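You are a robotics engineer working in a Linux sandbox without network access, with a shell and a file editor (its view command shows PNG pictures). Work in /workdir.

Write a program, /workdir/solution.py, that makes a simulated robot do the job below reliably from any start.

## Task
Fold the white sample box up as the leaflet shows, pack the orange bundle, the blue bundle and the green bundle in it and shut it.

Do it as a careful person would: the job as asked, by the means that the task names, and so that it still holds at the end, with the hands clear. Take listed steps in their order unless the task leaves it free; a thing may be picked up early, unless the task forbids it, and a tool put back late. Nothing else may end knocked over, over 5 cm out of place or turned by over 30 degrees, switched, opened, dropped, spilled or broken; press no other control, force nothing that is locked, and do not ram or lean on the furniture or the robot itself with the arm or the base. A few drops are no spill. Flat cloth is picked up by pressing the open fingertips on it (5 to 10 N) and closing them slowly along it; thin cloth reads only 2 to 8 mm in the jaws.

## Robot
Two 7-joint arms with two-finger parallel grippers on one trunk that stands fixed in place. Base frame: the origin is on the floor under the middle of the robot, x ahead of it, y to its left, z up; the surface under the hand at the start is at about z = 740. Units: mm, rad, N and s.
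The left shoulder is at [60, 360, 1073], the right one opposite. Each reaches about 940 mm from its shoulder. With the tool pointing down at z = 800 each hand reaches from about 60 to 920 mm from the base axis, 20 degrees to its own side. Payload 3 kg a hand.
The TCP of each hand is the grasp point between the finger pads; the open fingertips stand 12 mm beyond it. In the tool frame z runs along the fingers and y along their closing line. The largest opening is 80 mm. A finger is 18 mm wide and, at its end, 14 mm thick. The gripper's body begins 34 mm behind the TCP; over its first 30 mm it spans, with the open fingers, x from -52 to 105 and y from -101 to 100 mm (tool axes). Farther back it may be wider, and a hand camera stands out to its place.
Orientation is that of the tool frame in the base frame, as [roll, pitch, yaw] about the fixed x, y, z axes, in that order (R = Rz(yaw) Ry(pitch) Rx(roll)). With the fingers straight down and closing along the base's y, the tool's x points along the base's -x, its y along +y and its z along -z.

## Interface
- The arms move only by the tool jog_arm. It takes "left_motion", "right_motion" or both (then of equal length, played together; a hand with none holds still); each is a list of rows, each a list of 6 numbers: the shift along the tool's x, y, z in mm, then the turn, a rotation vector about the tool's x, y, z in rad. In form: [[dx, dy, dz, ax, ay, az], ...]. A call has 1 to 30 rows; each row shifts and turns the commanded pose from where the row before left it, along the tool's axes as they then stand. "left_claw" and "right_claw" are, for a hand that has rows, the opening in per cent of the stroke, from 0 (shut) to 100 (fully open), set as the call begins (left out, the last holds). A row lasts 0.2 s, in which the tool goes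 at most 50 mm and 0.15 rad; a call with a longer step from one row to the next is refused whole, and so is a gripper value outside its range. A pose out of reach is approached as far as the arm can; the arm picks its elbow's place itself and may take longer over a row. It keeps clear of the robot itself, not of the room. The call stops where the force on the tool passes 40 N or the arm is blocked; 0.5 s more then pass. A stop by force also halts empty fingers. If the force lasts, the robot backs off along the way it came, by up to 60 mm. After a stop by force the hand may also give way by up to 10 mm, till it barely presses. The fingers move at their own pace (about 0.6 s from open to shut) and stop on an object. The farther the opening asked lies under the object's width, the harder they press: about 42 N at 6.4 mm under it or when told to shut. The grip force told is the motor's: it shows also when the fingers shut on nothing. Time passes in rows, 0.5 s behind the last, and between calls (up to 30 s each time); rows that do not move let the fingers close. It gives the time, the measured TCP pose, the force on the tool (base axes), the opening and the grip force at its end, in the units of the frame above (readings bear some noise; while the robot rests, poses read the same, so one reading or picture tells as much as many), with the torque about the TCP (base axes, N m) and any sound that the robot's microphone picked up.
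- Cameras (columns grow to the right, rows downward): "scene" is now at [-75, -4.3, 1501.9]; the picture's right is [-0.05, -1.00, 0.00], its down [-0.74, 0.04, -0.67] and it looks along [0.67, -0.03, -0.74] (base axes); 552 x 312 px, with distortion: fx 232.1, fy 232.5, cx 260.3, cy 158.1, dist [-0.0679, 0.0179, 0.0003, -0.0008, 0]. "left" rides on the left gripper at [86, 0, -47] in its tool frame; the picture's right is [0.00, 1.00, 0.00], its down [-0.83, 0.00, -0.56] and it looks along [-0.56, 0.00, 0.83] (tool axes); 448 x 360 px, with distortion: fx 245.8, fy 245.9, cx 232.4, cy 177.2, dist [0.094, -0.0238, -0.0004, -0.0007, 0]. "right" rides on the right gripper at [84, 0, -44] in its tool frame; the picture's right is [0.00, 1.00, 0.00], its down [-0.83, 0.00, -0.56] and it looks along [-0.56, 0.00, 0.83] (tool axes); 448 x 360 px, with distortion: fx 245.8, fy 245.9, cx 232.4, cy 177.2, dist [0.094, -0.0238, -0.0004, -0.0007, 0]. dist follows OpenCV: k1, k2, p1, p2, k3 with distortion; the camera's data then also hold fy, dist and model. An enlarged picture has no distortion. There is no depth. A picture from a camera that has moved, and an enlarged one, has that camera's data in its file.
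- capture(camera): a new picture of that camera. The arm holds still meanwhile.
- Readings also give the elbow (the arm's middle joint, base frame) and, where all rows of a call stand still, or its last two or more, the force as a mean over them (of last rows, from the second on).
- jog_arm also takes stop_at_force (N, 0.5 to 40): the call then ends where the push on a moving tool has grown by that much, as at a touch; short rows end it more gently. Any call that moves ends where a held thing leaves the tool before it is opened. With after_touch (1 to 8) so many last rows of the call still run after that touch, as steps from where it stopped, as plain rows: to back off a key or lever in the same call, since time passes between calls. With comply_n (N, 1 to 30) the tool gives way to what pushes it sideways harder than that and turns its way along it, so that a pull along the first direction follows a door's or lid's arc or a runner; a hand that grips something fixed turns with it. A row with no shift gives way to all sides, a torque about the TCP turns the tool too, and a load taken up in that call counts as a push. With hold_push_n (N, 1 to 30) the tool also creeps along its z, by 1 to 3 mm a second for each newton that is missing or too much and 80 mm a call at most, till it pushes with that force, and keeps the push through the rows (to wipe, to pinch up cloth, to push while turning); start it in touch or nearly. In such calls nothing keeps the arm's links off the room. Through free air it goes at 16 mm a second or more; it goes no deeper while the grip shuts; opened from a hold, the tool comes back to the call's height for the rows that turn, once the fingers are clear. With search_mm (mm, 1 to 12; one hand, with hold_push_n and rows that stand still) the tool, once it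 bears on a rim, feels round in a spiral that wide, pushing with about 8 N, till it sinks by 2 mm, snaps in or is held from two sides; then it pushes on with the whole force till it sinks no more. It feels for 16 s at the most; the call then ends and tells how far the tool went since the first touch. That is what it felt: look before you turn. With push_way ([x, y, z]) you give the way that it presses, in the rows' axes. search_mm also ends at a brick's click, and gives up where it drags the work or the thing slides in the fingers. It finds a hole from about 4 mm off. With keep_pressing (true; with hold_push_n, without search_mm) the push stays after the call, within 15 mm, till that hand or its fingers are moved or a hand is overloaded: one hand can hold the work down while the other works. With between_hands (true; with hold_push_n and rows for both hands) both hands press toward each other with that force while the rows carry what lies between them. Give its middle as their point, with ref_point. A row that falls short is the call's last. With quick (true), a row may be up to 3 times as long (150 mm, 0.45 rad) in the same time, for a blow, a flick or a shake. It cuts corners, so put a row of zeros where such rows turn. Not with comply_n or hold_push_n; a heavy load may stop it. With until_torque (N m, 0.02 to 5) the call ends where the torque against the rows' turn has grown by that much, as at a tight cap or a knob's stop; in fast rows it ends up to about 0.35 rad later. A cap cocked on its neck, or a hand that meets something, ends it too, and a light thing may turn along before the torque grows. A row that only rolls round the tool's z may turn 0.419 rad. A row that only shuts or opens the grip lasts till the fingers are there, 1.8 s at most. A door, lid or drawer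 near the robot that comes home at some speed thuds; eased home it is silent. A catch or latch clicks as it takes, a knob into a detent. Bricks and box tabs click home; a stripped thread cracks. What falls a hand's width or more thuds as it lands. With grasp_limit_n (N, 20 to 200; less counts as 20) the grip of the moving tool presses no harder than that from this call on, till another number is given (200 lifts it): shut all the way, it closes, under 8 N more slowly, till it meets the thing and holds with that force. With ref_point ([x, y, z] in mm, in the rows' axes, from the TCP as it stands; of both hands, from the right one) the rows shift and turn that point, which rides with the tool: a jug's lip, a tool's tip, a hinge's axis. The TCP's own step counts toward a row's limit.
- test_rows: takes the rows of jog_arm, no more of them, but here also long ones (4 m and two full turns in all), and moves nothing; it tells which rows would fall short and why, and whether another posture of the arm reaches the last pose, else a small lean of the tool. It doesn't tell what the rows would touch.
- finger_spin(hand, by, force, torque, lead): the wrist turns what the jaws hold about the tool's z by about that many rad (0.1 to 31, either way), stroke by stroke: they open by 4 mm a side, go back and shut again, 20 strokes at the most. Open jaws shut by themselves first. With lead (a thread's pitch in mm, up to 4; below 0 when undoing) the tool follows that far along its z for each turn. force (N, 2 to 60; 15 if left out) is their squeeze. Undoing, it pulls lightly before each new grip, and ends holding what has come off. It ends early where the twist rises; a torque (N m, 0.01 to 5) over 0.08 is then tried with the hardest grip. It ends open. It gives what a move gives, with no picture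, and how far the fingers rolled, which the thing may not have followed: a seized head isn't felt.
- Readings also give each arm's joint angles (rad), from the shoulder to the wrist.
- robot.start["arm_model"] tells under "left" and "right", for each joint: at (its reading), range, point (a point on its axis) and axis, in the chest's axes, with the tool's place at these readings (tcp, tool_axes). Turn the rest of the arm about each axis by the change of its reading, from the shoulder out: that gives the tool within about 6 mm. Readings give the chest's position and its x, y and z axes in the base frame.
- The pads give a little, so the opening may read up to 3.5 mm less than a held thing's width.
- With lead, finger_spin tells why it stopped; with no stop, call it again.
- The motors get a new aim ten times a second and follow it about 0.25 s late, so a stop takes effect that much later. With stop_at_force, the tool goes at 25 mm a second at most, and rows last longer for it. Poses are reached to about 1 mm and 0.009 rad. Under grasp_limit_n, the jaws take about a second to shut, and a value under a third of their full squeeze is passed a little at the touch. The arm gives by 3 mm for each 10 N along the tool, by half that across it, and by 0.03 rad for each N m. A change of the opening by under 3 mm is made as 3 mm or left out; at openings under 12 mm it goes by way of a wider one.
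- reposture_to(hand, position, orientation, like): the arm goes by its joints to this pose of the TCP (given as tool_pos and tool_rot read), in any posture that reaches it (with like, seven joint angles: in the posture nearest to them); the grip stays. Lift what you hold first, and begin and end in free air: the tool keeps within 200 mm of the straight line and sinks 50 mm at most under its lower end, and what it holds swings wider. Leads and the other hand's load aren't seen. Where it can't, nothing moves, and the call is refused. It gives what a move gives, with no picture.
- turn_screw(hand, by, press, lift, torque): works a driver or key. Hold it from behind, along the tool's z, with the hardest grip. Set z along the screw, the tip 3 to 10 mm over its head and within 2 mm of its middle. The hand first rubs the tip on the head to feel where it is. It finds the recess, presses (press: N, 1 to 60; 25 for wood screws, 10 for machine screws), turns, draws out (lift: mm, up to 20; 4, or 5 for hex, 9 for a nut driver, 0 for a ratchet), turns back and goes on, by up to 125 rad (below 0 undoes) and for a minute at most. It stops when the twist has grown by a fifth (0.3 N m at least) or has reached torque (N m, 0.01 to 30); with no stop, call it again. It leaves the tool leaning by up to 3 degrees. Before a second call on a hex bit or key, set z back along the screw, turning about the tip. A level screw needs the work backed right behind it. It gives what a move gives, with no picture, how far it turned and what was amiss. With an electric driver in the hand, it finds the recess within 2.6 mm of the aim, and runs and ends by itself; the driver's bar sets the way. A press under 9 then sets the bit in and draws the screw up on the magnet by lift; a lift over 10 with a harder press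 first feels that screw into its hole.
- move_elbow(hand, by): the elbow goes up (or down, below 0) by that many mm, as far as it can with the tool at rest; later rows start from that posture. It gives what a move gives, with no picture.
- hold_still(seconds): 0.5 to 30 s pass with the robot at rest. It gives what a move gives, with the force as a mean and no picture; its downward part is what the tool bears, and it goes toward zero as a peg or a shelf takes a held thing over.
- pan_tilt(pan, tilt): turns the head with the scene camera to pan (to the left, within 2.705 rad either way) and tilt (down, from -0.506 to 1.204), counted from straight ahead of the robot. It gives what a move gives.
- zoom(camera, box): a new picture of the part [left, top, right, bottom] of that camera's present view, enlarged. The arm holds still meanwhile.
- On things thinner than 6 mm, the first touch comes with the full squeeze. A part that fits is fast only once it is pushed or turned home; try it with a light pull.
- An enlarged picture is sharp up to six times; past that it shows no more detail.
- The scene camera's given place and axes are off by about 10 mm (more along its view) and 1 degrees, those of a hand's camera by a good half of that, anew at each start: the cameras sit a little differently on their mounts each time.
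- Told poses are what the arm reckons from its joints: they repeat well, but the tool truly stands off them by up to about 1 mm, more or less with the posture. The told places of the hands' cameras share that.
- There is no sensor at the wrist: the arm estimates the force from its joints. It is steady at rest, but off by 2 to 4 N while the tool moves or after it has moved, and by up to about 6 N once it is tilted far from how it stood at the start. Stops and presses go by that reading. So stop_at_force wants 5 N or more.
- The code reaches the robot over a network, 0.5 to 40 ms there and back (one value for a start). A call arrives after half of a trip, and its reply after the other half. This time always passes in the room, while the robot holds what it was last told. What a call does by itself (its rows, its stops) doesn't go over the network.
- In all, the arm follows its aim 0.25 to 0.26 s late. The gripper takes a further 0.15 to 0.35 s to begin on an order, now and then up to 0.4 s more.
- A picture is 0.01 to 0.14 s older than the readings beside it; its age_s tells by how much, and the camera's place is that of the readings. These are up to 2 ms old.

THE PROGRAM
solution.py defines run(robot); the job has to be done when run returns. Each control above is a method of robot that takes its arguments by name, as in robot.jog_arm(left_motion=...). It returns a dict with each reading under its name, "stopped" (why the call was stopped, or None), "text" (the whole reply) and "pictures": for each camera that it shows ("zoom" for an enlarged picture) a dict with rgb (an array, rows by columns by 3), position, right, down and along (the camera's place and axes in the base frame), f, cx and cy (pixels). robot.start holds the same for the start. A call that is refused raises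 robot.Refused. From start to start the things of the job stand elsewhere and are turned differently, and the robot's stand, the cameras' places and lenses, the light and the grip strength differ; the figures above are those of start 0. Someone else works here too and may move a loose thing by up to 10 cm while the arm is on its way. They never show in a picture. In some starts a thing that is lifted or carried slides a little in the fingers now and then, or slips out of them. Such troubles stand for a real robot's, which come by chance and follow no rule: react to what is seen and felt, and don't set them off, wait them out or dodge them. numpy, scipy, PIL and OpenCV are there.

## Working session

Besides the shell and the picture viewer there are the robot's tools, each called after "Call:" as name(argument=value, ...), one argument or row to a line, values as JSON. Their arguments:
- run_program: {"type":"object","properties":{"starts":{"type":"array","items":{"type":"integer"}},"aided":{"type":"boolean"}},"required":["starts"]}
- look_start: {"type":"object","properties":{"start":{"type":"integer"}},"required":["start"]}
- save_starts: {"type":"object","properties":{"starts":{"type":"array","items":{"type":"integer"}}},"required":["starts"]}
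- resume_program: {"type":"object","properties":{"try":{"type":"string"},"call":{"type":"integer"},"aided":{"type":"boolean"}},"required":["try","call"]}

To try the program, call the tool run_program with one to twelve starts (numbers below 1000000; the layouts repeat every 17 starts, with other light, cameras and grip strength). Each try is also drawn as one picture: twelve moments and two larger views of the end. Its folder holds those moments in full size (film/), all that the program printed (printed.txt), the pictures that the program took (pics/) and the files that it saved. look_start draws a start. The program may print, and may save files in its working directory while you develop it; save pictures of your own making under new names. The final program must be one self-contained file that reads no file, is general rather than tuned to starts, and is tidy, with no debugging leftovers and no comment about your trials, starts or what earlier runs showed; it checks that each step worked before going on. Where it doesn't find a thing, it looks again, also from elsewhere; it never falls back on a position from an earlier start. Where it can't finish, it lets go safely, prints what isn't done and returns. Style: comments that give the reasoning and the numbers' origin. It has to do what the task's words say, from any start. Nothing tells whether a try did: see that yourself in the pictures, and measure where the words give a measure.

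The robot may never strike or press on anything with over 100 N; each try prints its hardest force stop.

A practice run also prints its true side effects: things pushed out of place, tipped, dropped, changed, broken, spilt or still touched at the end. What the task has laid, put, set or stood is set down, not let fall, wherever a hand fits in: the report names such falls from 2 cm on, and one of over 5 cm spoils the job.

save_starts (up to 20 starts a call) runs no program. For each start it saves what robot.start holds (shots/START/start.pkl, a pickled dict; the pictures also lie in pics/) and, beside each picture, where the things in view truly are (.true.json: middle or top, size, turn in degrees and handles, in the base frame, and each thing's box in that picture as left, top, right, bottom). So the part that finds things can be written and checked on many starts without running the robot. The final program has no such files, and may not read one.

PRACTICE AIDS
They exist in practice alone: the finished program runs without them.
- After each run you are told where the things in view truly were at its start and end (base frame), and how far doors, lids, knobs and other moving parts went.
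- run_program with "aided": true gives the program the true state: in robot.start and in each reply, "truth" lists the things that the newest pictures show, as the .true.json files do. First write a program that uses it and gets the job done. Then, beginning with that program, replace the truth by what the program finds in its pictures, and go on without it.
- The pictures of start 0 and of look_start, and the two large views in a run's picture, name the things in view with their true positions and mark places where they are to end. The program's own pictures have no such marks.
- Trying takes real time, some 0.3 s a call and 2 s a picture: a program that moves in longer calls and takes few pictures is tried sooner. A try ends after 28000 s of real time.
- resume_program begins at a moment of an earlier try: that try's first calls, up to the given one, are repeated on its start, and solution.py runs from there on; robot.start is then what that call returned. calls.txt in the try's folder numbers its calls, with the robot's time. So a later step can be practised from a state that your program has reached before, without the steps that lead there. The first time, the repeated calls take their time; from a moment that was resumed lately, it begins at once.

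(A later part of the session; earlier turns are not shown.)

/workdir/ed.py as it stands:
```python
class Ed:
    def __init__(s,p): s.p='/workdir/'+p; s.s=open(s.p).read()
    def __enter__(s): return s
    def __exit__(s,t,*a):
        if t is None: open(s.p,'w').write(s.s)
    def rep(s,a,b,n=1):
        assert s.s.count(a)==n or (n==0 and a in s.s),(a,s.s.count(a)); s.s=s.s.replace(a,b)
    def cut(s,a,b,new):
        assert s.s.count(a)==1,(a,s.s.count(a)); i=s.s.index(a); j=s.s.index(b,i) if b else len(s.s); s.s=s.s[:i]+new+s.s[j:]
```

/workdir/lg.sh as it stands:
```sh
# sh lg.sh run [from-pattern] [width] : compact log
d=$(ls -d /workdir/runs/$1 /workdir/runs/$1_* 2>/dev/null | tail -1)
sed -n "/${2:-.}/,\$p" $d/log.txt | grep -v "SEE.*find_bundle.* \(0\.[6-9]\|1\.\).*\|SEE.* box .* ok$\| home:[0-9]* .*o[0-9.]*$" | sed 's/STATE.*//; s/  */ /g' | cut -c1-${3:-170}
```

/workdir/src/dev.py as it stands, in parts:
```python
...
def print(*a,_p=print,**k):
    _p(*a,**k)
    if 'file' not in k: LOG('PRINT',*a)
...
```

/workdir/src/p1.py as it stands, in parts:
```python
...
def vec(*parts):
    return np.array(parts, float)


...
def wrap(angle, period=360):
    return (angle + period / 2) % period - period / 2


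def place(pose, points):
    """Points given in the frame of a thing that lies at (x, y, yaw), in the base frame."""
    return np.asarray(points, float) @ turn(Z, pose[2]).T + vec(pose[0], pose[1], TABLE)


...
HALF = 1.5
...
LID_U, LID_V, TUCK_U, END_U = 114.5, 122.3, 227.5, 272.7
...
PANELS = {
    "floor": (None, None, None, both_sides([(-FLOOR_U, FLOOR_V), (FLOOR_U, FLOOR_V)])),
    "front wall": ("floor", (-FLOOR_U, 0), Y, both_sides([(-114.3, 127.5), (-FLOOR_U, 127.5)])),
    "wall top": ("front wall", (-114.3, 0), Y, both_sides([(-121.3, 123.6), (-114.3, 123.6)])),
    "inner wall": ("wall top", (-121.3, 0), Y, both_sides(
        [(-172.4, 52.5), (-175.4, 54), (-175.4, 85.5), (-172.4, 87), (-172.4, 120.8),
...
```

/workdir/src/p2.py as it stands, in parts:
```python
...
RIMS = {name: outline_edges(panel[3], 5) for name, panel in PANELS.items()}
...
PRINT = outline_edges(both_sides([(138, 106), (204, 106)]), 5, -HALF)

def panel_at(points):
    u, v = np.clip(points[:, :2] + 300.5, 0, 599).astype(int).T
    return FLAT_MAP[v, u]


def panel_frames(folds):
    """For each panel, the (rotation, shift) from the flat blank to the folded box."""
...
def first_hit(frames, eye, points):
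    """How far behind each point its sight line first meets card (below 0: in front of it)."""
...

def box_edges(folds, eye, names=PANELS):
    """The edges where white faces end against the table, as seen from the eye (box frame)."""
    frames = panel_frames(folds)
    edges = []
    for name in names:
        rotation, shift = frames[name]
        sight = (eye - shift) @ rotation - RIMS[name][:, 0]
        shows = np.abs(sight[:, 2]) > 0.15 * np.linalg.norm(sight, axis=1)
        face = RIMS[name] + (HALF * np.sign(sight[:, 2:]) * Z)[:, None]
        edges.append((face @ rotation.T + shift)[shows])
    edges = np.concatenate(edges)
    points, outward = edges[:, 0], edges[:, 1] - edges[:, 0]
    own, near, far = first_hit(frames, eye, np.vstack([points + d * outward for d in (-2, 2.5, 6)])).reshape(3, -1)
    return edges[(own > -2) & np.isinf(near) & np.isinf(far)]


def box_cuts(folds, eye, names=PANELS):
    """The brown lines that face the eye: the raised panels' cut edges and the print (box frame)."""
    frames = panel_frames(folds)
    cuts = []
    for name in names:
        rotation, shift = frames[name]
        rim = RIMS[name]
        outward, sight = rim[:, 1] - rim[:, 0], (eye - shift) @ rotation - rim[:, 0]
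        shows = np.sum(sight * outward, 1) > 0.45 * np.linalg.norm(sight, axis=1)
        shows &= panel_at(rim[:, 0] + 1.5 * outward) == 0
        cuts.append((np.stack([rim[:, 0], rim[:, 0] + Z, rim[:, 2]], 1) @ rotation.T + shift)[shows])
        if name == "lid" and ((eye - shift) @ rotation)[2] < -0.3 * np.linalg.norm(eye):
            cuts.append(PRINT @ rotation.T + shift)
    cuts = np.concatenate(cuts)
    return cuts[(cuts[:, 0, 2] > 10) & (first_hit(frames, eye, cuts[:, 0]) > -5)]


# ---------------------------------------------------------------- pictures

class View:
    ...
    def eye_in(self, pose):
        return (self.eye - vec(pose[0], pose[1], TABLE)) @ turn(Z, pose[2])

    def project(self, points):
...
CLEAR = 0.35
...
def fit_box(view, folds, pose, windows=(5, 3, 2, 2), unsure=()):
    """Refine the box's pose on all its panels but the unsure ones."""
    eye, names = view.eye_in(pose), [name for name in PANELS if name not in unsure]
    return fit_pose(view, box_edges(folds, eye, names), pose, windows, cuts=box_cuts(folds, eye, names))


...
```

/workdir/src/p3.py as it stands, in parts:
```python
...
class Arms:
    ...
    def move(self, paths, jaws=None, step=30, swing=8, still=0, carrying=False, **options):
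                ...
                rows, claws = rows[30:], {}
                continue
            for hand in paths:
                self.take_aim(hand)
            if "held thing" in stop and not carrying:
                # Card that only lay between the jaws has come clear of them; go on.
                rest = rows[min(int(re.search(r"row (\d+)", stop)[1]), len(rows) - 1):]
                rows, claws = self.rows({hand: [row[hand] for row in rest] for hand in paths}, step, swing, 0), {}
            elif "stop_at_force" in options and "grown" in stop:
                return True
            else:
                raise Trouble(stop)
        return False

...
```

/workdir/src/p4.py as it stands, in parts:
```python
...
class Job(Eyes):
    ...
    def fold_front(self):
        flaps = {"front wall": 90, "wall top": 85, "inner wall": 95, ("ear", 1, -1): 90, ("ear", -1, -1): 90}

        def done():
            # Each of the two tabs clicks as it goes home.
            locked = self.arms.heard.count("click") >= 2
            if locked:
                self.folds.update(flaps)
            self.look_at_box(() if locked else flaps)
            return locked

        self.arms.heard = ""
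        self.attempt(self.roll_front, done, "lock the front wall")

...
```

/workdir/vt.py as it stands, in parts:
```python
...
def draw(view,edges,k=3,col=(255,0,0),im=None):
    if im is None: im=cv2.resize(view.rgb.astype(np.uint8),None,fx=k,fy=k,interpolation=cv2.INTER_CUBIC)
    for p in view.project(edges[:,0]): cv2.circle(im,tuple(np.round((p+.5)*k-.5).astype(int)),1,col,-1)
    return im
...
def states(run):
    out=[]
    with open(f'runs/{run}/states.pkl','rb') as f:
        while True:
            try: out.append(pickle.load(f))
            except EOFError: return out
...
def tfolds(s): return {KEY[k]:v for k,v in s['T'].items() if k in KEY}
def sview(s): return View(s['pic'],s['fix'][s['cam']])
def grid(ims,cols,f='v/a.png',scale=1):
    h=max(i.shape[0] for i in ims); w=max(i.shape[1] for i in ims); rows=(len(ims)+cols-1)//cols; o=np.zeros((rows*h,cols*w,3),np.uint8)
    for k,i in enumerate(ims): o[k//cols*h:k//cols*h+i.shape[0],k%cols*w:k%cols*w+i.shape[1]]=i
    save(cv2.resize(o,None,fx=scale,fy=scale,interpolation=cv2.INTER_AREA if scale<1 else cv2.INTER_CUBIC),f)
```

```bash
cd /workdir && python3 - <<'E'
from ed import Ed
with Ed('src/p3.py') as e: e.rep('"grown" in stop','"as much as was asked" in stop')
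E
grep -h "STOP" runs/046*/log.txt runs/050*/log.txt | sed 's/.*STOP//' | cut -c1-150 | sed 's/[0-9.]\+/N/g' | sort | uniq -c; ls runs | tail -20
cat > t5.py <<'E'
exec(open('vt.py').read())
ims=[]
for run in sys.argv[1:]:
  for s in states(run):
    if s['cam']!='scene' and 'measure' in s['where'] and len(ims)<4 and 'fold_lid_flaps' in s['where']:
        v=sview(s); tb=vec(*s['T']['box'][:3]); F=tfolds(s)
        im=draw(v,place(tb,box_edges(F,v.eye_in(tb))),k=1); ims.append(im); print(run,s['call'],s['T']['TK'])
grid(ims,2)
E
python3 t5.py 050_start7 050_start3
```

```text
      2  stopped in row N (left hand): the force on the tool changed by as much as was asked; the commanded pose now lies on the row's line, as far a
      2  stopped in row N (left hand): the force on the tool passed its limit at N N (the readings are from after the stop); the commanded pose is 
      1  stopped in row N (left hand): the force on the tool passed its limit at N N (the readings are from after the stop); the commanded pose is n
      2  stopped in row N (left hand): the held thing left the tool; the commanded pose is now the measured one
      4  stopped in row N (right hand): the force on the tool changed by as much as was asked; the commanded pose now lies on the row's line, as far 
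      1  stopped in row N (right hand): the force on the tool passed its limit at N N (the readings are from after the stop); the commanded pose is
      1  stopped in row N (right hand): the force on the tool passed its limit at N N (the readings are from after the stop); the commanded pose is 
      1  stopped in row N (right hand): the held thing left the tool; the commanded pose is now the measured one
041_start0
042_start0
043_start0
044_start1
044_start13
044_start2
044_start5
046_start1
046_start13
046_start2
046_start5
047_start5
048_start5
049_start5
050_start18
050_start21
050_start3
050_start6
050_start7
050_start8
050_start7 314 0.0
050_start3 355 48.6
```

View /workdir/v/a.png

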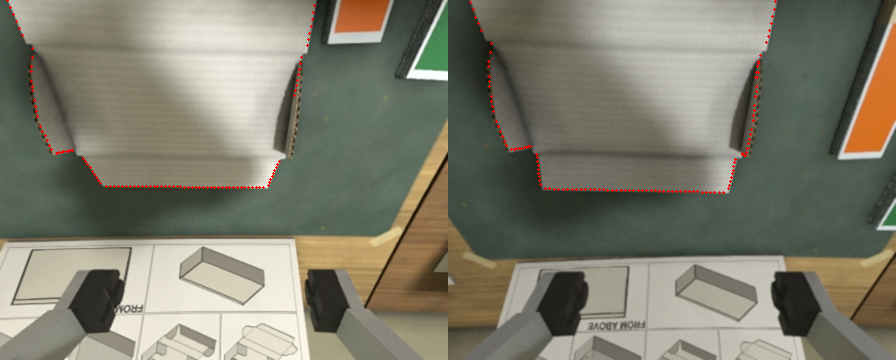

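```bash
cd /workdir && cat > t6.py <<'E'
exec(open('vt.py').read())
from collections import defaultdict
R=defaultdict(list)
for run in sorted(glob.glob('runs/046*')+glob.glob('runs/050*')):
  last=None
  for s in states(run[5:]):
    if 'look_at_box' not in s['where'] or s['cam']!='scene': continue
    F=tfolds(s); key=(tuple(round(v/3) for v in F.values()),s['T']['box'])
    if key==last: continue
    last=key
    stage='shut' if F['lid']>80 else 'tuck' if F['tuck']>20 else 'front' if F['front wall']>80 else 'ears' if F['ear',1,1]>50 else 'flat'
    if stage=='flat': continue
    v=sview(s); tb=vec(*s['T']['box'][:3]); tb+=[.5,.5*np.sign(tb[1]),.5*np.sign(tb[2]) if tb[2] else 0]
    eye=v.eye_in(tb)
    for name in PANELS:
      for kind,E,fn in(('step',box_edges(F,eye,[name]),v.steps),('cut',box_cuts(F,eye,[name]),v.ridges)):
        if not len(E): continue
        P=place(tb,E); f,n,h=fn(P,3); miss=np.sum((f-v.project(P[:,0]))*n,1)
        dx=np.sum((v.project(P[:,0]+X)-v.project(P[:,0]))*n,1)
        ok=np.abs(dx)>0.25
        nm=name if isinstance(name,str) else name[0]+(str(name[2]) if len(name)>2 else '')
        for a,b,c,e in zip(miss[ok],dx[ok],h[ok],E[ok]): R[stage,nm,kind,int(np.sign(b)) if kind=='step' else 0].append((a/b,c,e[0,0],e[0,2],b))
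for k in sorted(R):
    a=np.array(R[k]); c=a[:,1]>CLEAR
    if len(a)>60: print(k,len(a),'seen %.2f'%c.mean(),'dx quartiles',np.percentile(a[c,0],[25,50,75]).round(1) if c.any() else '', 'h %.2f u %.0f z %.0f px/mm %.2f'%(*np.median(a[:,1:4],0),np.abs(a[:,4]).mean()))
E
python3 t6.py
```

```text
('ears', 'ear-1', 'cut', 0) 844 seen 0.93 dx quartiles [-0.6 -0.   0.7] h 0.67 u -61 z 53 px/mm 0.60
('ears', 'ear-1', 'step', -1) 440 seen 0.99 dx quartiles [-0.5  0.6  1.5] h 1.30 u -60 z 23 px/mm 0.35
('ears', 'ear-1', 'step', 1) 74 seen 1.00 dx quartiles [0.6 1.1 2.5] h 1.17 u -76 z 53 px/mm 0.35
('ears', 'ear1', 'cut', 0) 840 seen 0.84 dx quartiles [-1.1 -0.7  0. ] h 0.51 u 61 z 53 px/mm 0.51
('ears', 'ear1', 'step', -1) 76 seen 1.00 dx quartiles [-0.1  1.2  2.2] h 1.05 u 87 z 5 px/mm 0.34
('ears', 'ear1', 'step', 1) 220 seen 0.83 dx quartiles [-0.5  0.3  0.8] h 0.54 u 58 z 53 px/mm 0.47
('ears', 'inner wall', 'step', -1) 1800 seen 1.00 dx quartiles [-1.  -0.6 -0. ] h 1.64 u -172 z 3 px/mm 0.73
('ears', 'tuck', 'step', 1) 1680 seen 1.00 dx quartiles [-0.5  0.1  0.7] h 1.14 u 273 z 3 px/mm 0.40
('ears', 'wing', 'step', -1) 859 seen 1.00 dx quartiles [-2.  -0.1  1.2] h 1.28 u 144 z 3 px/mm 0.36
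('ears', 'wing', 'step', 1) 720 seen 1.00 dx quartiles [-0.4  0.2  0.7] h 1.14 u 213 z 3 px/mm 0.41
('front', 'ear-1', 'cut', 0) 717 seen 0.00 dx quartiles  h -0.03 u -59 z 52 px/mm 0.62
('front', 'ear1', 'cut', 0) 924 seen 0.79 dx quartiles [-1.5 -0.6  0. ] h 0.49 u 61 z 52 px/mm 0.52
('front', 'ear1', 'step', 1) 93 seen 0.94 dx quartiles [-0.3  0.2  1.1] h 0.64 u 57 z 53 px/mm 0.52
('front', 'front wall', 'step', -1) 2448 seen 0.93 dx quartiles [1. 2. 3.] h 0.48 u -63 z 1 px/mm 0.58
('front', 'tuck', 'step', 1) 1764 seen 1.00 dx quartiles [-1.1 -0.3  0.2] h 1.14 u 273 z 3 px/mm 0.40
('front', 'wing', 'step', -1) 406 seen 1.00 dx quartiles [-1.7 -0.1  0.9] h 1.29 u 144 z 3 px/mm 0.36
('front', 'wing', 'step', 1) 342 seen 1.00 dx quartiles [-1.2 -0.3  0.3] h 1.14 u 213 z 3 px/mm 0.40
('shut', 'lid', 'cut', 0) 84 seen 1.00 dx quartiles [0.1 0.5 0.8] h 1.41 u 7 z 56 px/mm 0.54
('tuck', 'ear-1', 'cut', 0) 343 seen 0.00 dx quartiles  h -0.03 u -59 z 52 px/mm 0.62
('tuck', 'ear1', 'cut', 0) 440 seen 0.81 dx quartiles [-1.8 -0.8  0.6] h 0.51 u 61 z 52 px/mm 0.52
('tuck', 'front wall', 'step', -1) 1111 seen 0.92 dx quartiles [1.3 2.3 3.1] h 0.46 u -63 z 1 px/mm 0.59
('tuck', 'tuck', 'step', 1) 840 seen 1.00 dx quartiles [-0.8 -0.2  0.4] h 1.14 u 257 z 36 px/mm 0.41
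```

```bash
cd /workdir && cat > t7.py <<'E'
exec(open('vt.py').read())
ims=[]
for run in sys.argv[1:]:
  S=[s for s in states(run) if s['cam']=='scene' and s['T']['LID']>80 and 'zoom' in s['where']]
  if not S: continue
  s=S[0]; v=sview(s); tb=vec(*s['T']['box'][:3])+[.5,.5*np.sign(s['T']['box'][1]),0]; F=tfolds(s); eye=v.eye_in(tb)
  c=v.project(place(tb,[(0,0,30)]))[0].astype(int); k=3
  im=cv2.resize(v.rgb.astype(np.uint8),None,fx=k,fy=k,interpolation=cv2.INTER_CUBIC)
  for E,fn in((box_edges(F,eye),v.steps),(box_cuts(F,eye),v.ridges)):
      P=place(tb,E); f,n,h=fn(P,1.5)
      draw(v,P[h>CLEAR],k,(0,255,0),im); draw(v,P[h<=CLEAR],k,(255,0,0),im)
  x0,y0=max(0,c[0]*k-390),max(0,c[1]*k-200); ims.append(im[y0:y0+400,x0:x0+780]); print(run,s['call'],s['where'][-4:],{k:s['T'][k] for k in('BW','LID','TK','RW','LW','RS','LS','FW','WT')},fit_box(v,F,tb+[3,3,1])[0]-tb,fit_box(v,F,tb+[3,3,1])[1])
grid(ims[:4],2)
E
python3 t7.py 050_start3 050_start6 046_start1 046_start2 050_start8 050_start18 050_start21 046_start5 046_start13
```

```text
Traceback (most recent call last):
  File "/workdir/t7.py", line 4, in <module>
    S=[s for s in states(run) if s['cam']=='scene' and s['T']['LID']>80 and 'zoom' in s['where']]
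                                                       ~~~~~~^^^^^^^
KeyError: 'LID'
```

View /workdir/v/a.png

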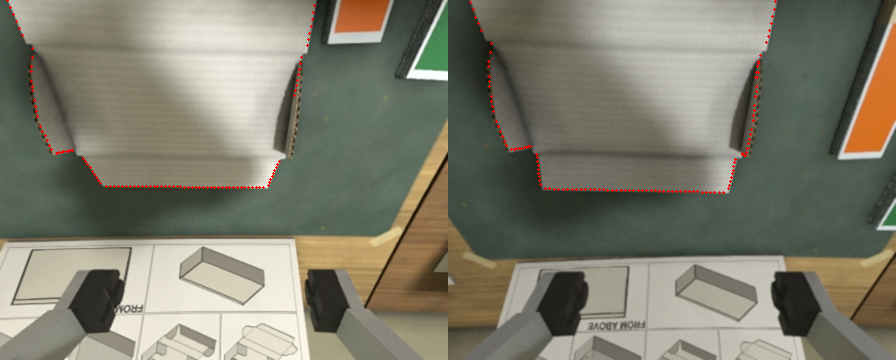

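```bash
cd /workdir && sed -i "s/s\['T'\]\['LID'\]>80/s['T'].get('LID',0)>80/" t7.py && python3 t7.py 050_start3 050_start6 046_start1 046_start2 050_start8 050_start18 050_start21 046_start5 046_start13
```

```text
050_start3 469 ['close_views', 'zoom_on_box', 'zoom', '_call'] {'BW': 87.6, 'LID': 92.0, 'TK': 87.7, 'RW': 95.8, 'LW': 96.0, 'RS': 90.2, 'LS': 90.5, 'FW': 89.5, 'WT': 80.2} [0.22 0.27 0.02] 0.5667574931880109
050_start6 422 ['close_views', 'zoom_on_box', 'zoom', '_call'] {'BW': 87.3, 'LID': 91.3, 'TK': 88.3, 'RW': 93.9, 'LW': 93.4, 'RS': 90.7, 'LS': 91.0, 'FW': 89.5, 'WT': 81.2} [-1.53  1.35  0.04] 0.45
046_start1 405 ['attempt', '<lambda>', 'zoom', '_call'] {'BW': 87.4, 'LID': 91.2, 'TK': 88.4, 'RW': 95.9, 'LW': 95.9, 'RS': 90.8, 'LS': 90.6, 'FW': 89.5, 'WT': 81.8} [-0.31 -0.68  0.01] 0.7988165680473372
046_start2 392 ['attempt', '<lambda>', 'zoom', '_call'] {'BW': 87.2, 'LID': 91.6, 'TK': 88.1, 'RW': 96.7, 'LW': 99.1, 'RS': 90.5, 'LS': 90.3, 'FW': 89.5, 'WT': 82.1} [-0.63  0.18  0.43] 0.7292817679558011
050_start8 427 ['close_views', 'zoom_on_box', 'zoom', '_call'] {'BW': 87.3, 'LID': 91.3, 'TK': 88.3, 'RW': 96.4, 'LW': 95.9, 'RS': 90.7, 'LS': 88.9, 'FW': 89.5, 'WT': 84.2} [-0.65  0.13 -0.34] 0.44285714285714284
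050_start18 485 ['close_views', 'zoom_on_box', 'zoom', '_call'] {'BW': 87.6, 'LID': 91.6, 'TK': 88.1, 'RW': 95.6, 'LW': 95.6, 'RS': 90.1, 'LS': 90.5, 'FW': 89.5, 'WT': 81.5} [-0.85 -0.49 -0.24] 0.5149863760217984
050_start21 440 ['close_views', 'zoom_on_box', 'zoom', '_call'] {'BW': 87.2, 'LID': 91.8, 'TK': 87.9, 'RW': 97.0, 'LW': 95.8, 'RS': 90.8, 'LS': 90.3, 'FW': 89.5, 'WT': 82.7} [-1.69 -0.04 -0.46] 0.42480211081794195
046_start5 422 ['attempt', '<lambda>', 'zoom', '_call'] {'BW': 87.2, 'LID': 92.0, 'TK': 87.7, 'RW': 96.3, 'LW': 95.4, 'RS': 89.3, 'LS': 90.4, 'FW': 89.5, 'WT': 83.2} [-0.47  0.1   0.05] 0.7008547008547008
046_start13 356 ['attempt', '<lambda>', 'zoom', '_call'] {'BW': 87.6, 'LID': 92.3, 'TK': 87.4, 'RW': 96.9, 'LW': 95.7, 'RS': 90.6, 'LS': 90.1, 'FW': 89.5, 'WT': 80.7} [ 0.82 -1.49 -0.16] 0.7445652173913043
```

View /workdir/v/a.png

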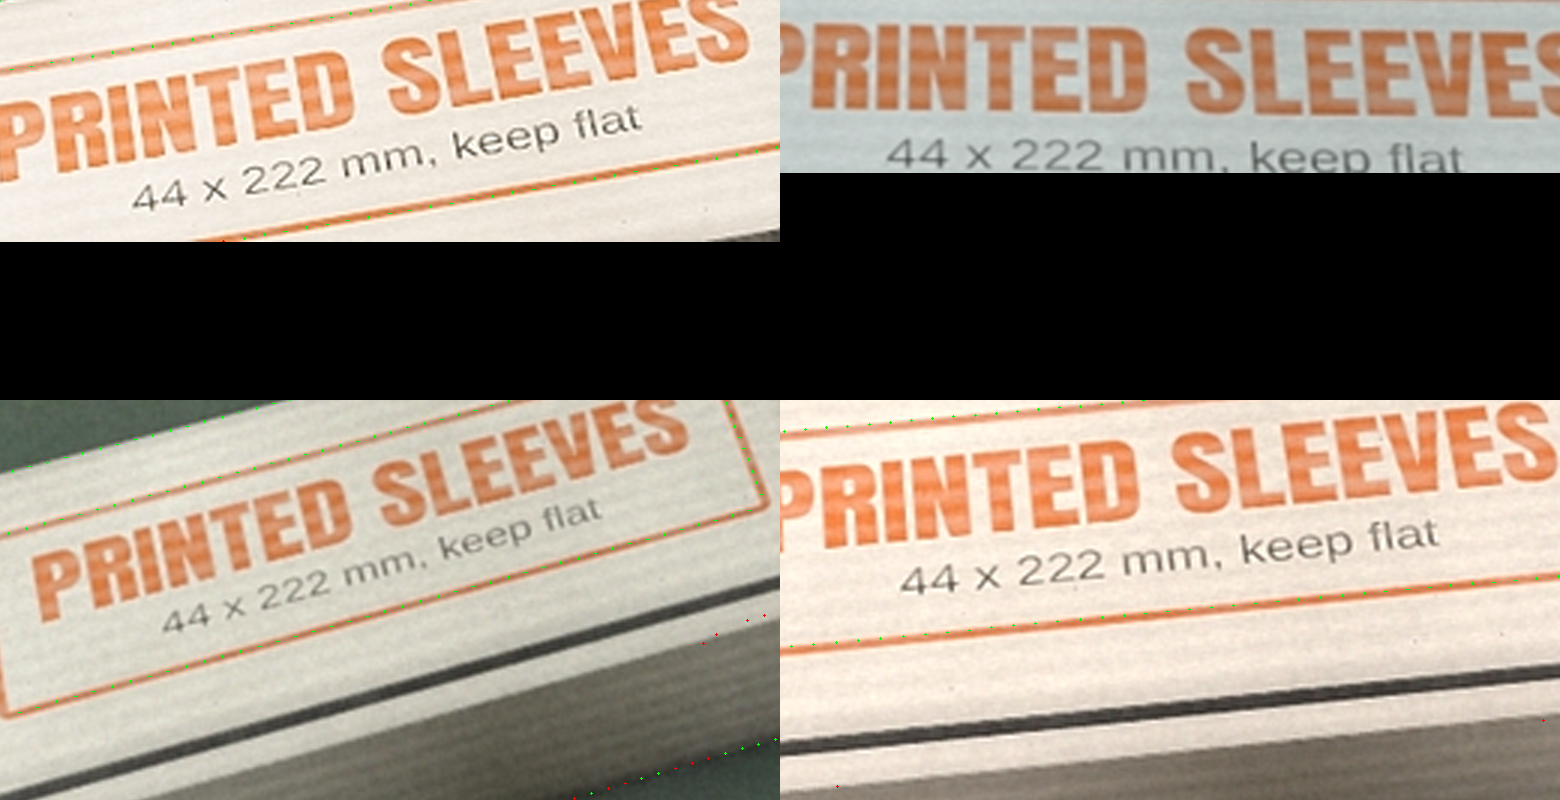

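```bash
cd /workdir && python3 - <<'E'
from ed import Ed
with Ed('src/p2.py') as e:
    e.cut('def box_edges(','def box_cuts(','''def box_edges(folds, eye, names=PANELS):
    """The edges where white faces end against something darker, as seen from the eye (box frame)."""
    frames = panel_frames(folds)
    edges, brows = [], []
    for name in names:
        rotation, shift = frames[name]
        sight = (eye - shift) @ rotation - RIMS[name][:, 0]
        shows = np.abs(sight[:, 2]) > 0.15 * np.linalg.norm(sight, axis=1)
        face = RIMS[name] + (HALF * np.sign(sight[:, 2:]) * Z)[:, None]
        edges.append((face @ rotation.T + shift)[shows])
        brows.append(((np.abs(face[:, 0, 0] - BROWS.get(name, np.inf)) < 0.1) & (sight[:, 2] < 0))[shows])
    edges, brows = np.concatenate(edges), np.concatenate(brows)
    points, outward = edges[:, 0], edges[:, 1] - edges[:, 0]
    own, near, far = first_hit(frames, eye, np.vstack([points + d * outward for d in (-2, 2.5, 6)])).reshape(3, -1)
    # The foot of a wall is lost in its shadow.
    return edges[(own > -2) & (brows | np.isinf(near) & np.isinf(far)) & (points[:, 2] > 2.5)]


''')
    e.rep('''

def panel_at(''','''# Seen from outside, these panels end at this u against a steep face that lies in the shade.
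BROWS = {"wall top": -114.3, "lid": TUCK_U}


def panel_at(''')
    e.cut('def box_cuts(','# ---------------------------------------------------------------- pictures','''def box_cuts(folds, eye, names=PANELS):
    """The brown lines that face the eye: the raised panels' cut edges and the print (box frame)."""
    frames = panel_frames(folds)
    cuts = []
    for name in names:
        rotation, shift = frames[name]
        rim = RIMS[name]
        outward, sight = rim[:, 1] - rim[:, 0], (eye - shift) @ rotation - rim[:, 0]
        beside = rim[:, 0] + 1.5 * outward
        shows = (np.sum(sight * outward, 1) > 0.45 * np.linalg.norm(sight, axis=1)) & (panel_at(beside) == 0)
        cuts.append((np.stack([rim[:, 0], rim[:, 0] + Z, rim[:, 2], beside], 1) @ rotation.T + shift)[shows])
        if name == "lid" and ((eye - shift) @ rotation)[2] < -0.3 * np.linalg.norm(eye):
            cuts.append(PRINT[:, [0, 1, 2, 0]] @ rotation.T + shift)
    cuts = np.concatenate(cuts)
    return cuts[(cuts[:, 0, 2] > 10) & (first_hit(frames, eye, cuts[:, 3]) > -0.5), :3]


''')
E
sed -i "s/if 'look_at_box' not in s\['where'\] or s\['cam'\]!='scene': continue/if 'zoom' not in s['where'] or 'confirm_box' in s['where'] or 'bundle_near' in s['where'] or 'tuck' not in tfolds(s) or ('look_at_box' not in s['where'] and tfolds(s)['lid']<80): continue/" t6.py; python3 t6.py | grep -v "^('ears"
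```

```text
('front', 'ear-1', 'cut', 0) 129 seen 0.00 dx quartiles  h -0.02 u -59 z 48 px/mm 0.61
('front', 'ear1', 'cut', 0) 924 seen 0.79 dx quartiles [-1.5 -0.6  0. ] h 0.49 u 61 z 52 px/mm 0.52
('front', 'ear1', 'step', 1) 93 seen 0.94 dx quartiles [-0.3  0.2  1.1] h 0.64 u 57 z 53 px/mm 0.52
('front', 'front wall', 'step', -1) 311 seen 1.00 dx quartiles [-1.2  0.3  0.9] h 1.31 u -63 z 30 px/mm 0.30
('front', 'tuck', 'step', 1) 1764 seen 1.00 dx quartiles [-1.1 -0.3  0.2] h 1.14 u 273 z 3 px/mm 0.40
('front', 'wall top', 'step', -1) 2058 seen 1.00 dx quartiles [-2.3 -1.7 -1.1] h 0.82 u -62 z 56 px/mm 0.63
('front', 'wing', 'step', -1) 406 seen 1.00 dx quartiles [-1.7 -0.1  0.9] h 1.29 u 144 z 3 px/mm 0.36
('front', 'wing', 'step', 1) 342 seen 1.00 dx quartiles [-1.2 -0.3  0.3] h 1.14 u 213 z 3 px/mm 0.40
('shut', 'front wall', 'step', -1) 159 seen 0.47 dx quartiles [-4.3 -1.7 -0.1] h 0.07 u -63 z 30 px/mm 0.37
('shut', 'lid', 'cut', 0) 756 seen 0.78 dx quartiles [-1.1 -0.6 -0.2] h 2.12 u 7 z 57 px/mm 1.10
('shut', 'lid', 'step', -1) 432 seen 0.47 dx quartiles [-2.5 -2.4 -1.4] h 0.00 u -49 z 58 px/mm 1.19
('shut', 'lid', 'step', 1) 432 seen 1.00 dx quartiles [-0.8  0.1  0.4] h 1.04 u 64 z 56 px/mm 1.01
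('shut', 'wall top', 'step', -1) 441 seen 0.44 dx quartiles [-1.7 -1.4 -1.1] h 0.00 u -62 z 56 px/mm 1.21
('tuck', 'ear1', 'cut', 0) 440 seen 0.81 dx quartiles [-1.8 -0.8  0.6] h 0.51 u 61 z 52 px/mm 0.52
('tuck', 'front wall', 'step', -1) 91 seen 1.00 dx quartiles [-0.5  0.1  0.8] h 1.32 u -63 z 30 px/mm 0.30
('tuck', 'tuck', 'step', 1) 840 seen 1.00 dx quartiles [-0.8 -0.2  0.4] h 1.14 u 257 z 36 px/mm 0.41
('tuck', 'wall top', 'step', -1) 980 seen 1.00 dx quartiles [-2.2 -1.5 -0.9] h 0.83 u -62 z 56 px/mm 0.62
```

```bash
cd /workdir && python3 - <<'E'
from ed import Ed
with Ed('src/p2.py') as e:
    e.rep('''        face = RIMS[name] + (HALF * np.sign(sight[:, 2:]) * Z)[:, None]
        edges.append((face @ rotation.T + shift)[shows])
        brows.append(((np.abs(face[:, 0, 0] - BROWS.get(name, np.inf)) < 0.1) & (sight[:, 2] < 0))[shows])
''','''        face = RIMS[name] + (HALF * np.sign(sight[:, 2:]) * Z)[:, None]
        brow = (np.abs(face[:, 0, 0] - BROWS.get(name, np.inf)) < 0.1) & (sight[:, 2] < 0)
        face[brow] += HALF * X
        edges.append((face @ rotation.T + shift)[shows])
        brows.append(brow[shows])
''')
    e.rep('''first_hit(frames, eye, np.vstack([points + d * outward for d in (-2, 2.5, 6)]))''','''first_hit(frames, eye, np.vstack([points + d * outward for d in (-2.5, 2.5, 6)]))''')
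with Ed('src/p4.py') as e:
    e.rep('"wall top": 85, "inner wall": 95','"wall top": 82, "inner wall": 98')
E
cat > t8.py <<'E'
exec(open('vt.py').read())
from collections import defaultdict
R=defaultdict(list)
for run in sorted(glob.glob('runs/046*')+glob.glob('runs/05*')):
  last=None
  for s in states(run[5:]):
    F=tfolds(s)
    if 'zoom' not in s['where'] or 'tuck' not in F or not({'look_at_box','confirm_box'}&set(s['where']) or F['lid']>80 and '046' in run): continue
    stage='shut' if F['lid']>80 else 'tuck' if F['tuck']>20 else 'front' if F['front wall']>80 else 'ears' if F['ear',1,1]>50 else 'flat'
    G=dict(s['folds'])
    if stage=='tuck': G['tuck']=50
    if stage=='shut': G.update({'back wall':87,'lid':92,'tuck':88})
    if 'wall top' in G: G.update({'wall top':82,'inner wall':98})
    v=sview(s); tb=vec(*s['T']['box'][:3]); tb+=[.5,.5*np.sign(tb[1]),.5*np.sign(tb[2]) if tb[2] else 0]
    for tag,un in(('all',()),('rest',['tuck'] if stage=='tuck' else ['back wall','lid','tuck',('wing',1),('wing',-1)] if stage=='shut' else None)):
        if un is None: continue
        p,sh=fit_box(v,G,tb+[2.5,-2,.7],unsure=un); R[stage,'confirm' if 'confirm_box' in s['where'] else 'look',tag].append((*wrap(p-tb),sh))
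        if np.abs(wrap(p-tb)).max()>2.5 or sh<.45: print(run[5:],s['call'],stage,tag,s['where'][-4],wrap(p-tb),'%.2f'%sh)
for k in sorted(R):
    a=np.array(R[k]); print(k,len(a),'mean',a.mean(0),'min',a.min(0),'max',a.max(0))
E
python3 t8.py
```

```text
046_start1 357 tuck all confirm_box [-0.09 -0.62  0.45] 0.37
046_start1 357 tuck rest confirm_box [-0.48 -0.6   0.37] 0.40
046_start2 347 tuck all confirm_box [-0.14  0.19  1.  ] 0.45
046_start5 378 tuck all confirm_box [ 0.26 -0.31  0.41] 0.37
046_start5 378 tuck rest confirm_box [ 0.47 -0.36  0.47] 0.34
050_start18 445 tuck all confirm_box [-0.57  0.28  0.3 ] 0.39
050_start18 445 tuck rest confirm_box [-0.7   0.29  0.37] 0.40
050_start3 427 tuck all confirm_box [ 0.93 -0.05  0.9 ] 0.45
050_start6 287 front all look_at_box [-4.86  1.18  0.91] 0.62
050_start6 309 front all look_at_box [-2.53  1.48  0.88] 0.80
050_start8 215 front all confirm_box [ 0.26  0.94 -0.26] 0.37
050_start8 386 tuck all confirm_box [0.15 0.84 0.44] 0.43
('ears', 'confirm', 'all') 40 mean [-0.29  0.35  0.03  0.74] min [-1.27 -1.54 -0.95  0.55] max [0.74 1.73 0.46 0.87]
('ears', 'look', 'all') 41 mean [-0.34  0.39  0.02  0.85] min [-1.73 -1.67 -0.96  0.73] max [0.67 1.73 0.47 0.99]
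('flat', 'confirm', 'all') 42 mean [-0.38  0.53  0.03  0.68] min [-1.33 -1.07 -0.96  0.53] max [0.74 1.88 0.68 0.88]
('flat', 'look', 'all') 53 mean [-0.32  0.5   0.03  0.92] min [-1.52 -1.27 -0.99  0.78] max [0.67 1.92 0.66 1.  ]
('front', 'confirm', 'all') 40 mean [-0.46  0.41  0.19  0.73] min [-1.7  -1.2  -0.52  0.37] max [0.69 1.84 1.07 0.84]
('front', 'look', 'all') 79 mean [-0.55  0.37  0.11  0.85] min [-4.86 -1.51 -0.53  0.58] max [0.81 1.68 1.09 0.96]
('shut', 'look', 'all') 9 mean [-0.45  0.04  0.08  0.92] min [-0.97 -1.38 -0.02  0.8 ] max [0.14 0.51 0.45 0.97]
('shut', 'look', 'rest') 9 mean [-0.02 -0.19  0.07  0.81] min [-0.53 -1.46 -0.1   0.74] max [0.41 0.27 0.44 0.86]
('tuck', 'confirm', 'all') 18 mean [-0.12  0.14  0.47  0.55] min [-1.27 -1.75 -0.74  0.37] max [1.02 1.61 1.   0.68]
('tuck', 'confirm', 'rest') 18 mean [-0.26  0.14  0.51  0.54] min [-1.82 -1.76 -0.56  0.34] max [1.22 1.61 1.15 0.84]
('tuck', 'look', 'all') 92 mean [-0.21  0.22  0.41  0.86] min [-1.26 -1.86 -0.82  0.81] max [0.83 1.89 1.03 0.94]
('tuck', 'look', 'rest') 92 mean [-0.37  0.24  0.41  0.84] min [-1.49 -1.78 -0.64  0.76] max [0.68 1.9  1.08 0.93]
```

```bash
cd /workdir && cat > t9.py <<'E'
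exec(open('vt.py').read())
ims=[]
for a in sys.argv[1:]:
    run,c=a.split(':'); s=[s for s in states(run) if s['call']==int(c)][0]
    v=sview(s); tb=vec(*s['T']['box'][:3])+[.5,.5*np.sign(s['T']['box'][1]),0]; F=dict(s['folds']); eye=v.eye_in(tb); k=2 if len(sys.argv)<4 else 1.4
    print(a,s['where'][-5:],s['T'],F)
    im=cv2.resize(v.rgb.astype(np.uint8),None,fx=k,fy=k,interpolation=cv2.INTER_CUBIC)
    for E,fn in((box_edges(F,eye),v.steps),(box_cuts(F,eye),v.ridges)):
      P=place(tb,E); f,n,h=fn(P,1.5)
      draw(v,P[h>CLEAR],k,(0,255,0),im); draw(v,P[h<=CLEAR],k,(255,0,0),im)
    ims.append(im)
grid(ims,1 if len(ims)<3 else 2)
E
python3 t9.py 050_start6:287; sh lg.sh 050_start6 "^#27[0-9]" 150 | head -30
```

```text
050_start6:287 ['action', 'look_at_box', 'zoom_on_box', 'zoom', '_call'] {'box': (530, -52, -2, 0), 'or': (696, 187, 748, -5, 0), 'bl': (650, -309, 748, 6, 0), 'gr': (617, 281, 748, -10, 0), 'RS': 90.7, 'RF': 89.6, 'LW': 97.1, 'LB': 85.5, 'LS': 90.5, 'LID': 0.0, 'BW': 0.0, 'TK': 1.0, 'LF': 89.9, 'WT': 81.2, 'FW': 89.5, 'IW': 97.9, 'RB': 87.0, 'RW': 97.5} {('side', -1): 90, ('ear', -1, 1): np.int64(88), ('ear', -1, -1): 90, ('side', 1): 90, ('ear', 1, 1): np.int64(88), ('ear', 1, -1): 90, 'front wall': 90, 'wall top': 85, 'inner wall': 95, ('wing', 1): np.float64(99.0), ('wing', -1): np.float64(97.5), 'tuck': np.int64(6)}
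#270 t448 lift_tuck:1242 r F[ 0 -1 0] d[0.4 0.1 0.1] o79.9
#271 t450 lift:1229 r F[12 3 1] d[ 4.9 -0.6 2.1] o79.9 box=(530,-52,-1,0) TK=2.8
#272 t454 lift:1230 r F[0 1 1] d[ 0.9 -0.3 -0.2] o79.9 box=(530,-52,-2,0) TK=1.0
#273 t456 lift_tuck:1244 r F[0 1 2] d[ 0.2 -0.1 -0.8] o79.9 box=(530,-52,-1,0)
#274 t457 lift_tuck:1245 hold_still
#275 t460 lift_tuck:1246 r F[0 0 1] d[ 0.7 -0.9 -0.7] o79.9
#276 t461 lift_tuck:1247 l F[-1 -2 0] d[ 0.4 1.2 -14.4] o79.9 box=(530,-52,-2,0)
 SEE measure:827 fit_folds TK 6.0(1.0) 0.74
 SEE look_at_box box [525.5 -51.3 -1.6] 0.60 err [-5. 1.2 0.4] BAD
#288 t472 lift_tuck:1234 l F[-3 0 1] d[1.4 0.9 1. ] o79.9 r F[2 0 1] d[ 0.4 -1.5 -1.7] o79.9
#289 t472 lift_tuck:1234 r F[1 0 1] d[-0.6 0.2 0.4] o79.9
#290 t475 hold_down:889 l F[-1 1 8] d[1.9 0.8 2.9] o79.9
#291 t476 hold_down:891 l F[-8 5 28] d[ 3. -0. 2.6] o79.9 box=(531,-53,-2,0)
PRINT While trying to fold the tuck: the box has been moved
#293 t478 let_go:619 l F[-9 5 30] d[ 0. -0.1 0. ] o79.9
#294 t479 let_go:620 l F[ 0 -1 0] d[ -1.2 1.1 -15.6] o79.9
#295 t480 let_go:621 l F[0 0 0] d[-0.4 -0.7 -0.4] o79.9
#296 t482 let_go:619 r F[0 2 0] d[0.1 0. 0. ] o79.9
#297 t483 let_go:620 r F[1 0 1] d[ 0.3 -0. -0.2] o79.9
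#298 t484 let_go:621 r F[-1 1 1] d[ 0.3 -0.6 -0.1] o79.9
 SEE measure:827 fit_folds TK 4.0(1.0) 0.71
 SEE look_at_box box [528.6 -52. -1.6] 0.62 err [-2.9 1.5 0.4] BAD
#310 t495 lift_tuck:1234 l F[ 0 -1 1] d[1.5 0.7 0.8] o79.9 r F[0 0 1] d[-0.2 -2.3 -0.1] o79.9
#311 t497 lift_tuck:1234 r F[1 0 1] d[-0.3 0.6 -0.2] o79.9
#312 t499 hold_down:889 l F[-2 0 8] d[1.4 0.2 3.1] o79.9
#313 t500 hold_down:891 l F[-11 5 31] d[ 2.1 -0.2 2.7] o79.9 box=(532,-53,-2,0)
 SEE confirm_box box [530.1 -52.4 -1.8] 0.53 err [-2.4 1.1 0.2] BAD
#315 t503 skim:900 r F[0 1 0] d[-0.4 0.9 -0.6] o79.9
#316 t505 skim:902 r F[-3 0 10] d[-0.1 1. 3.3] o79.7
#317 t506 skim:904 r F[0 0 1] d[-0.4 0.8 -0.6] o79.9
```

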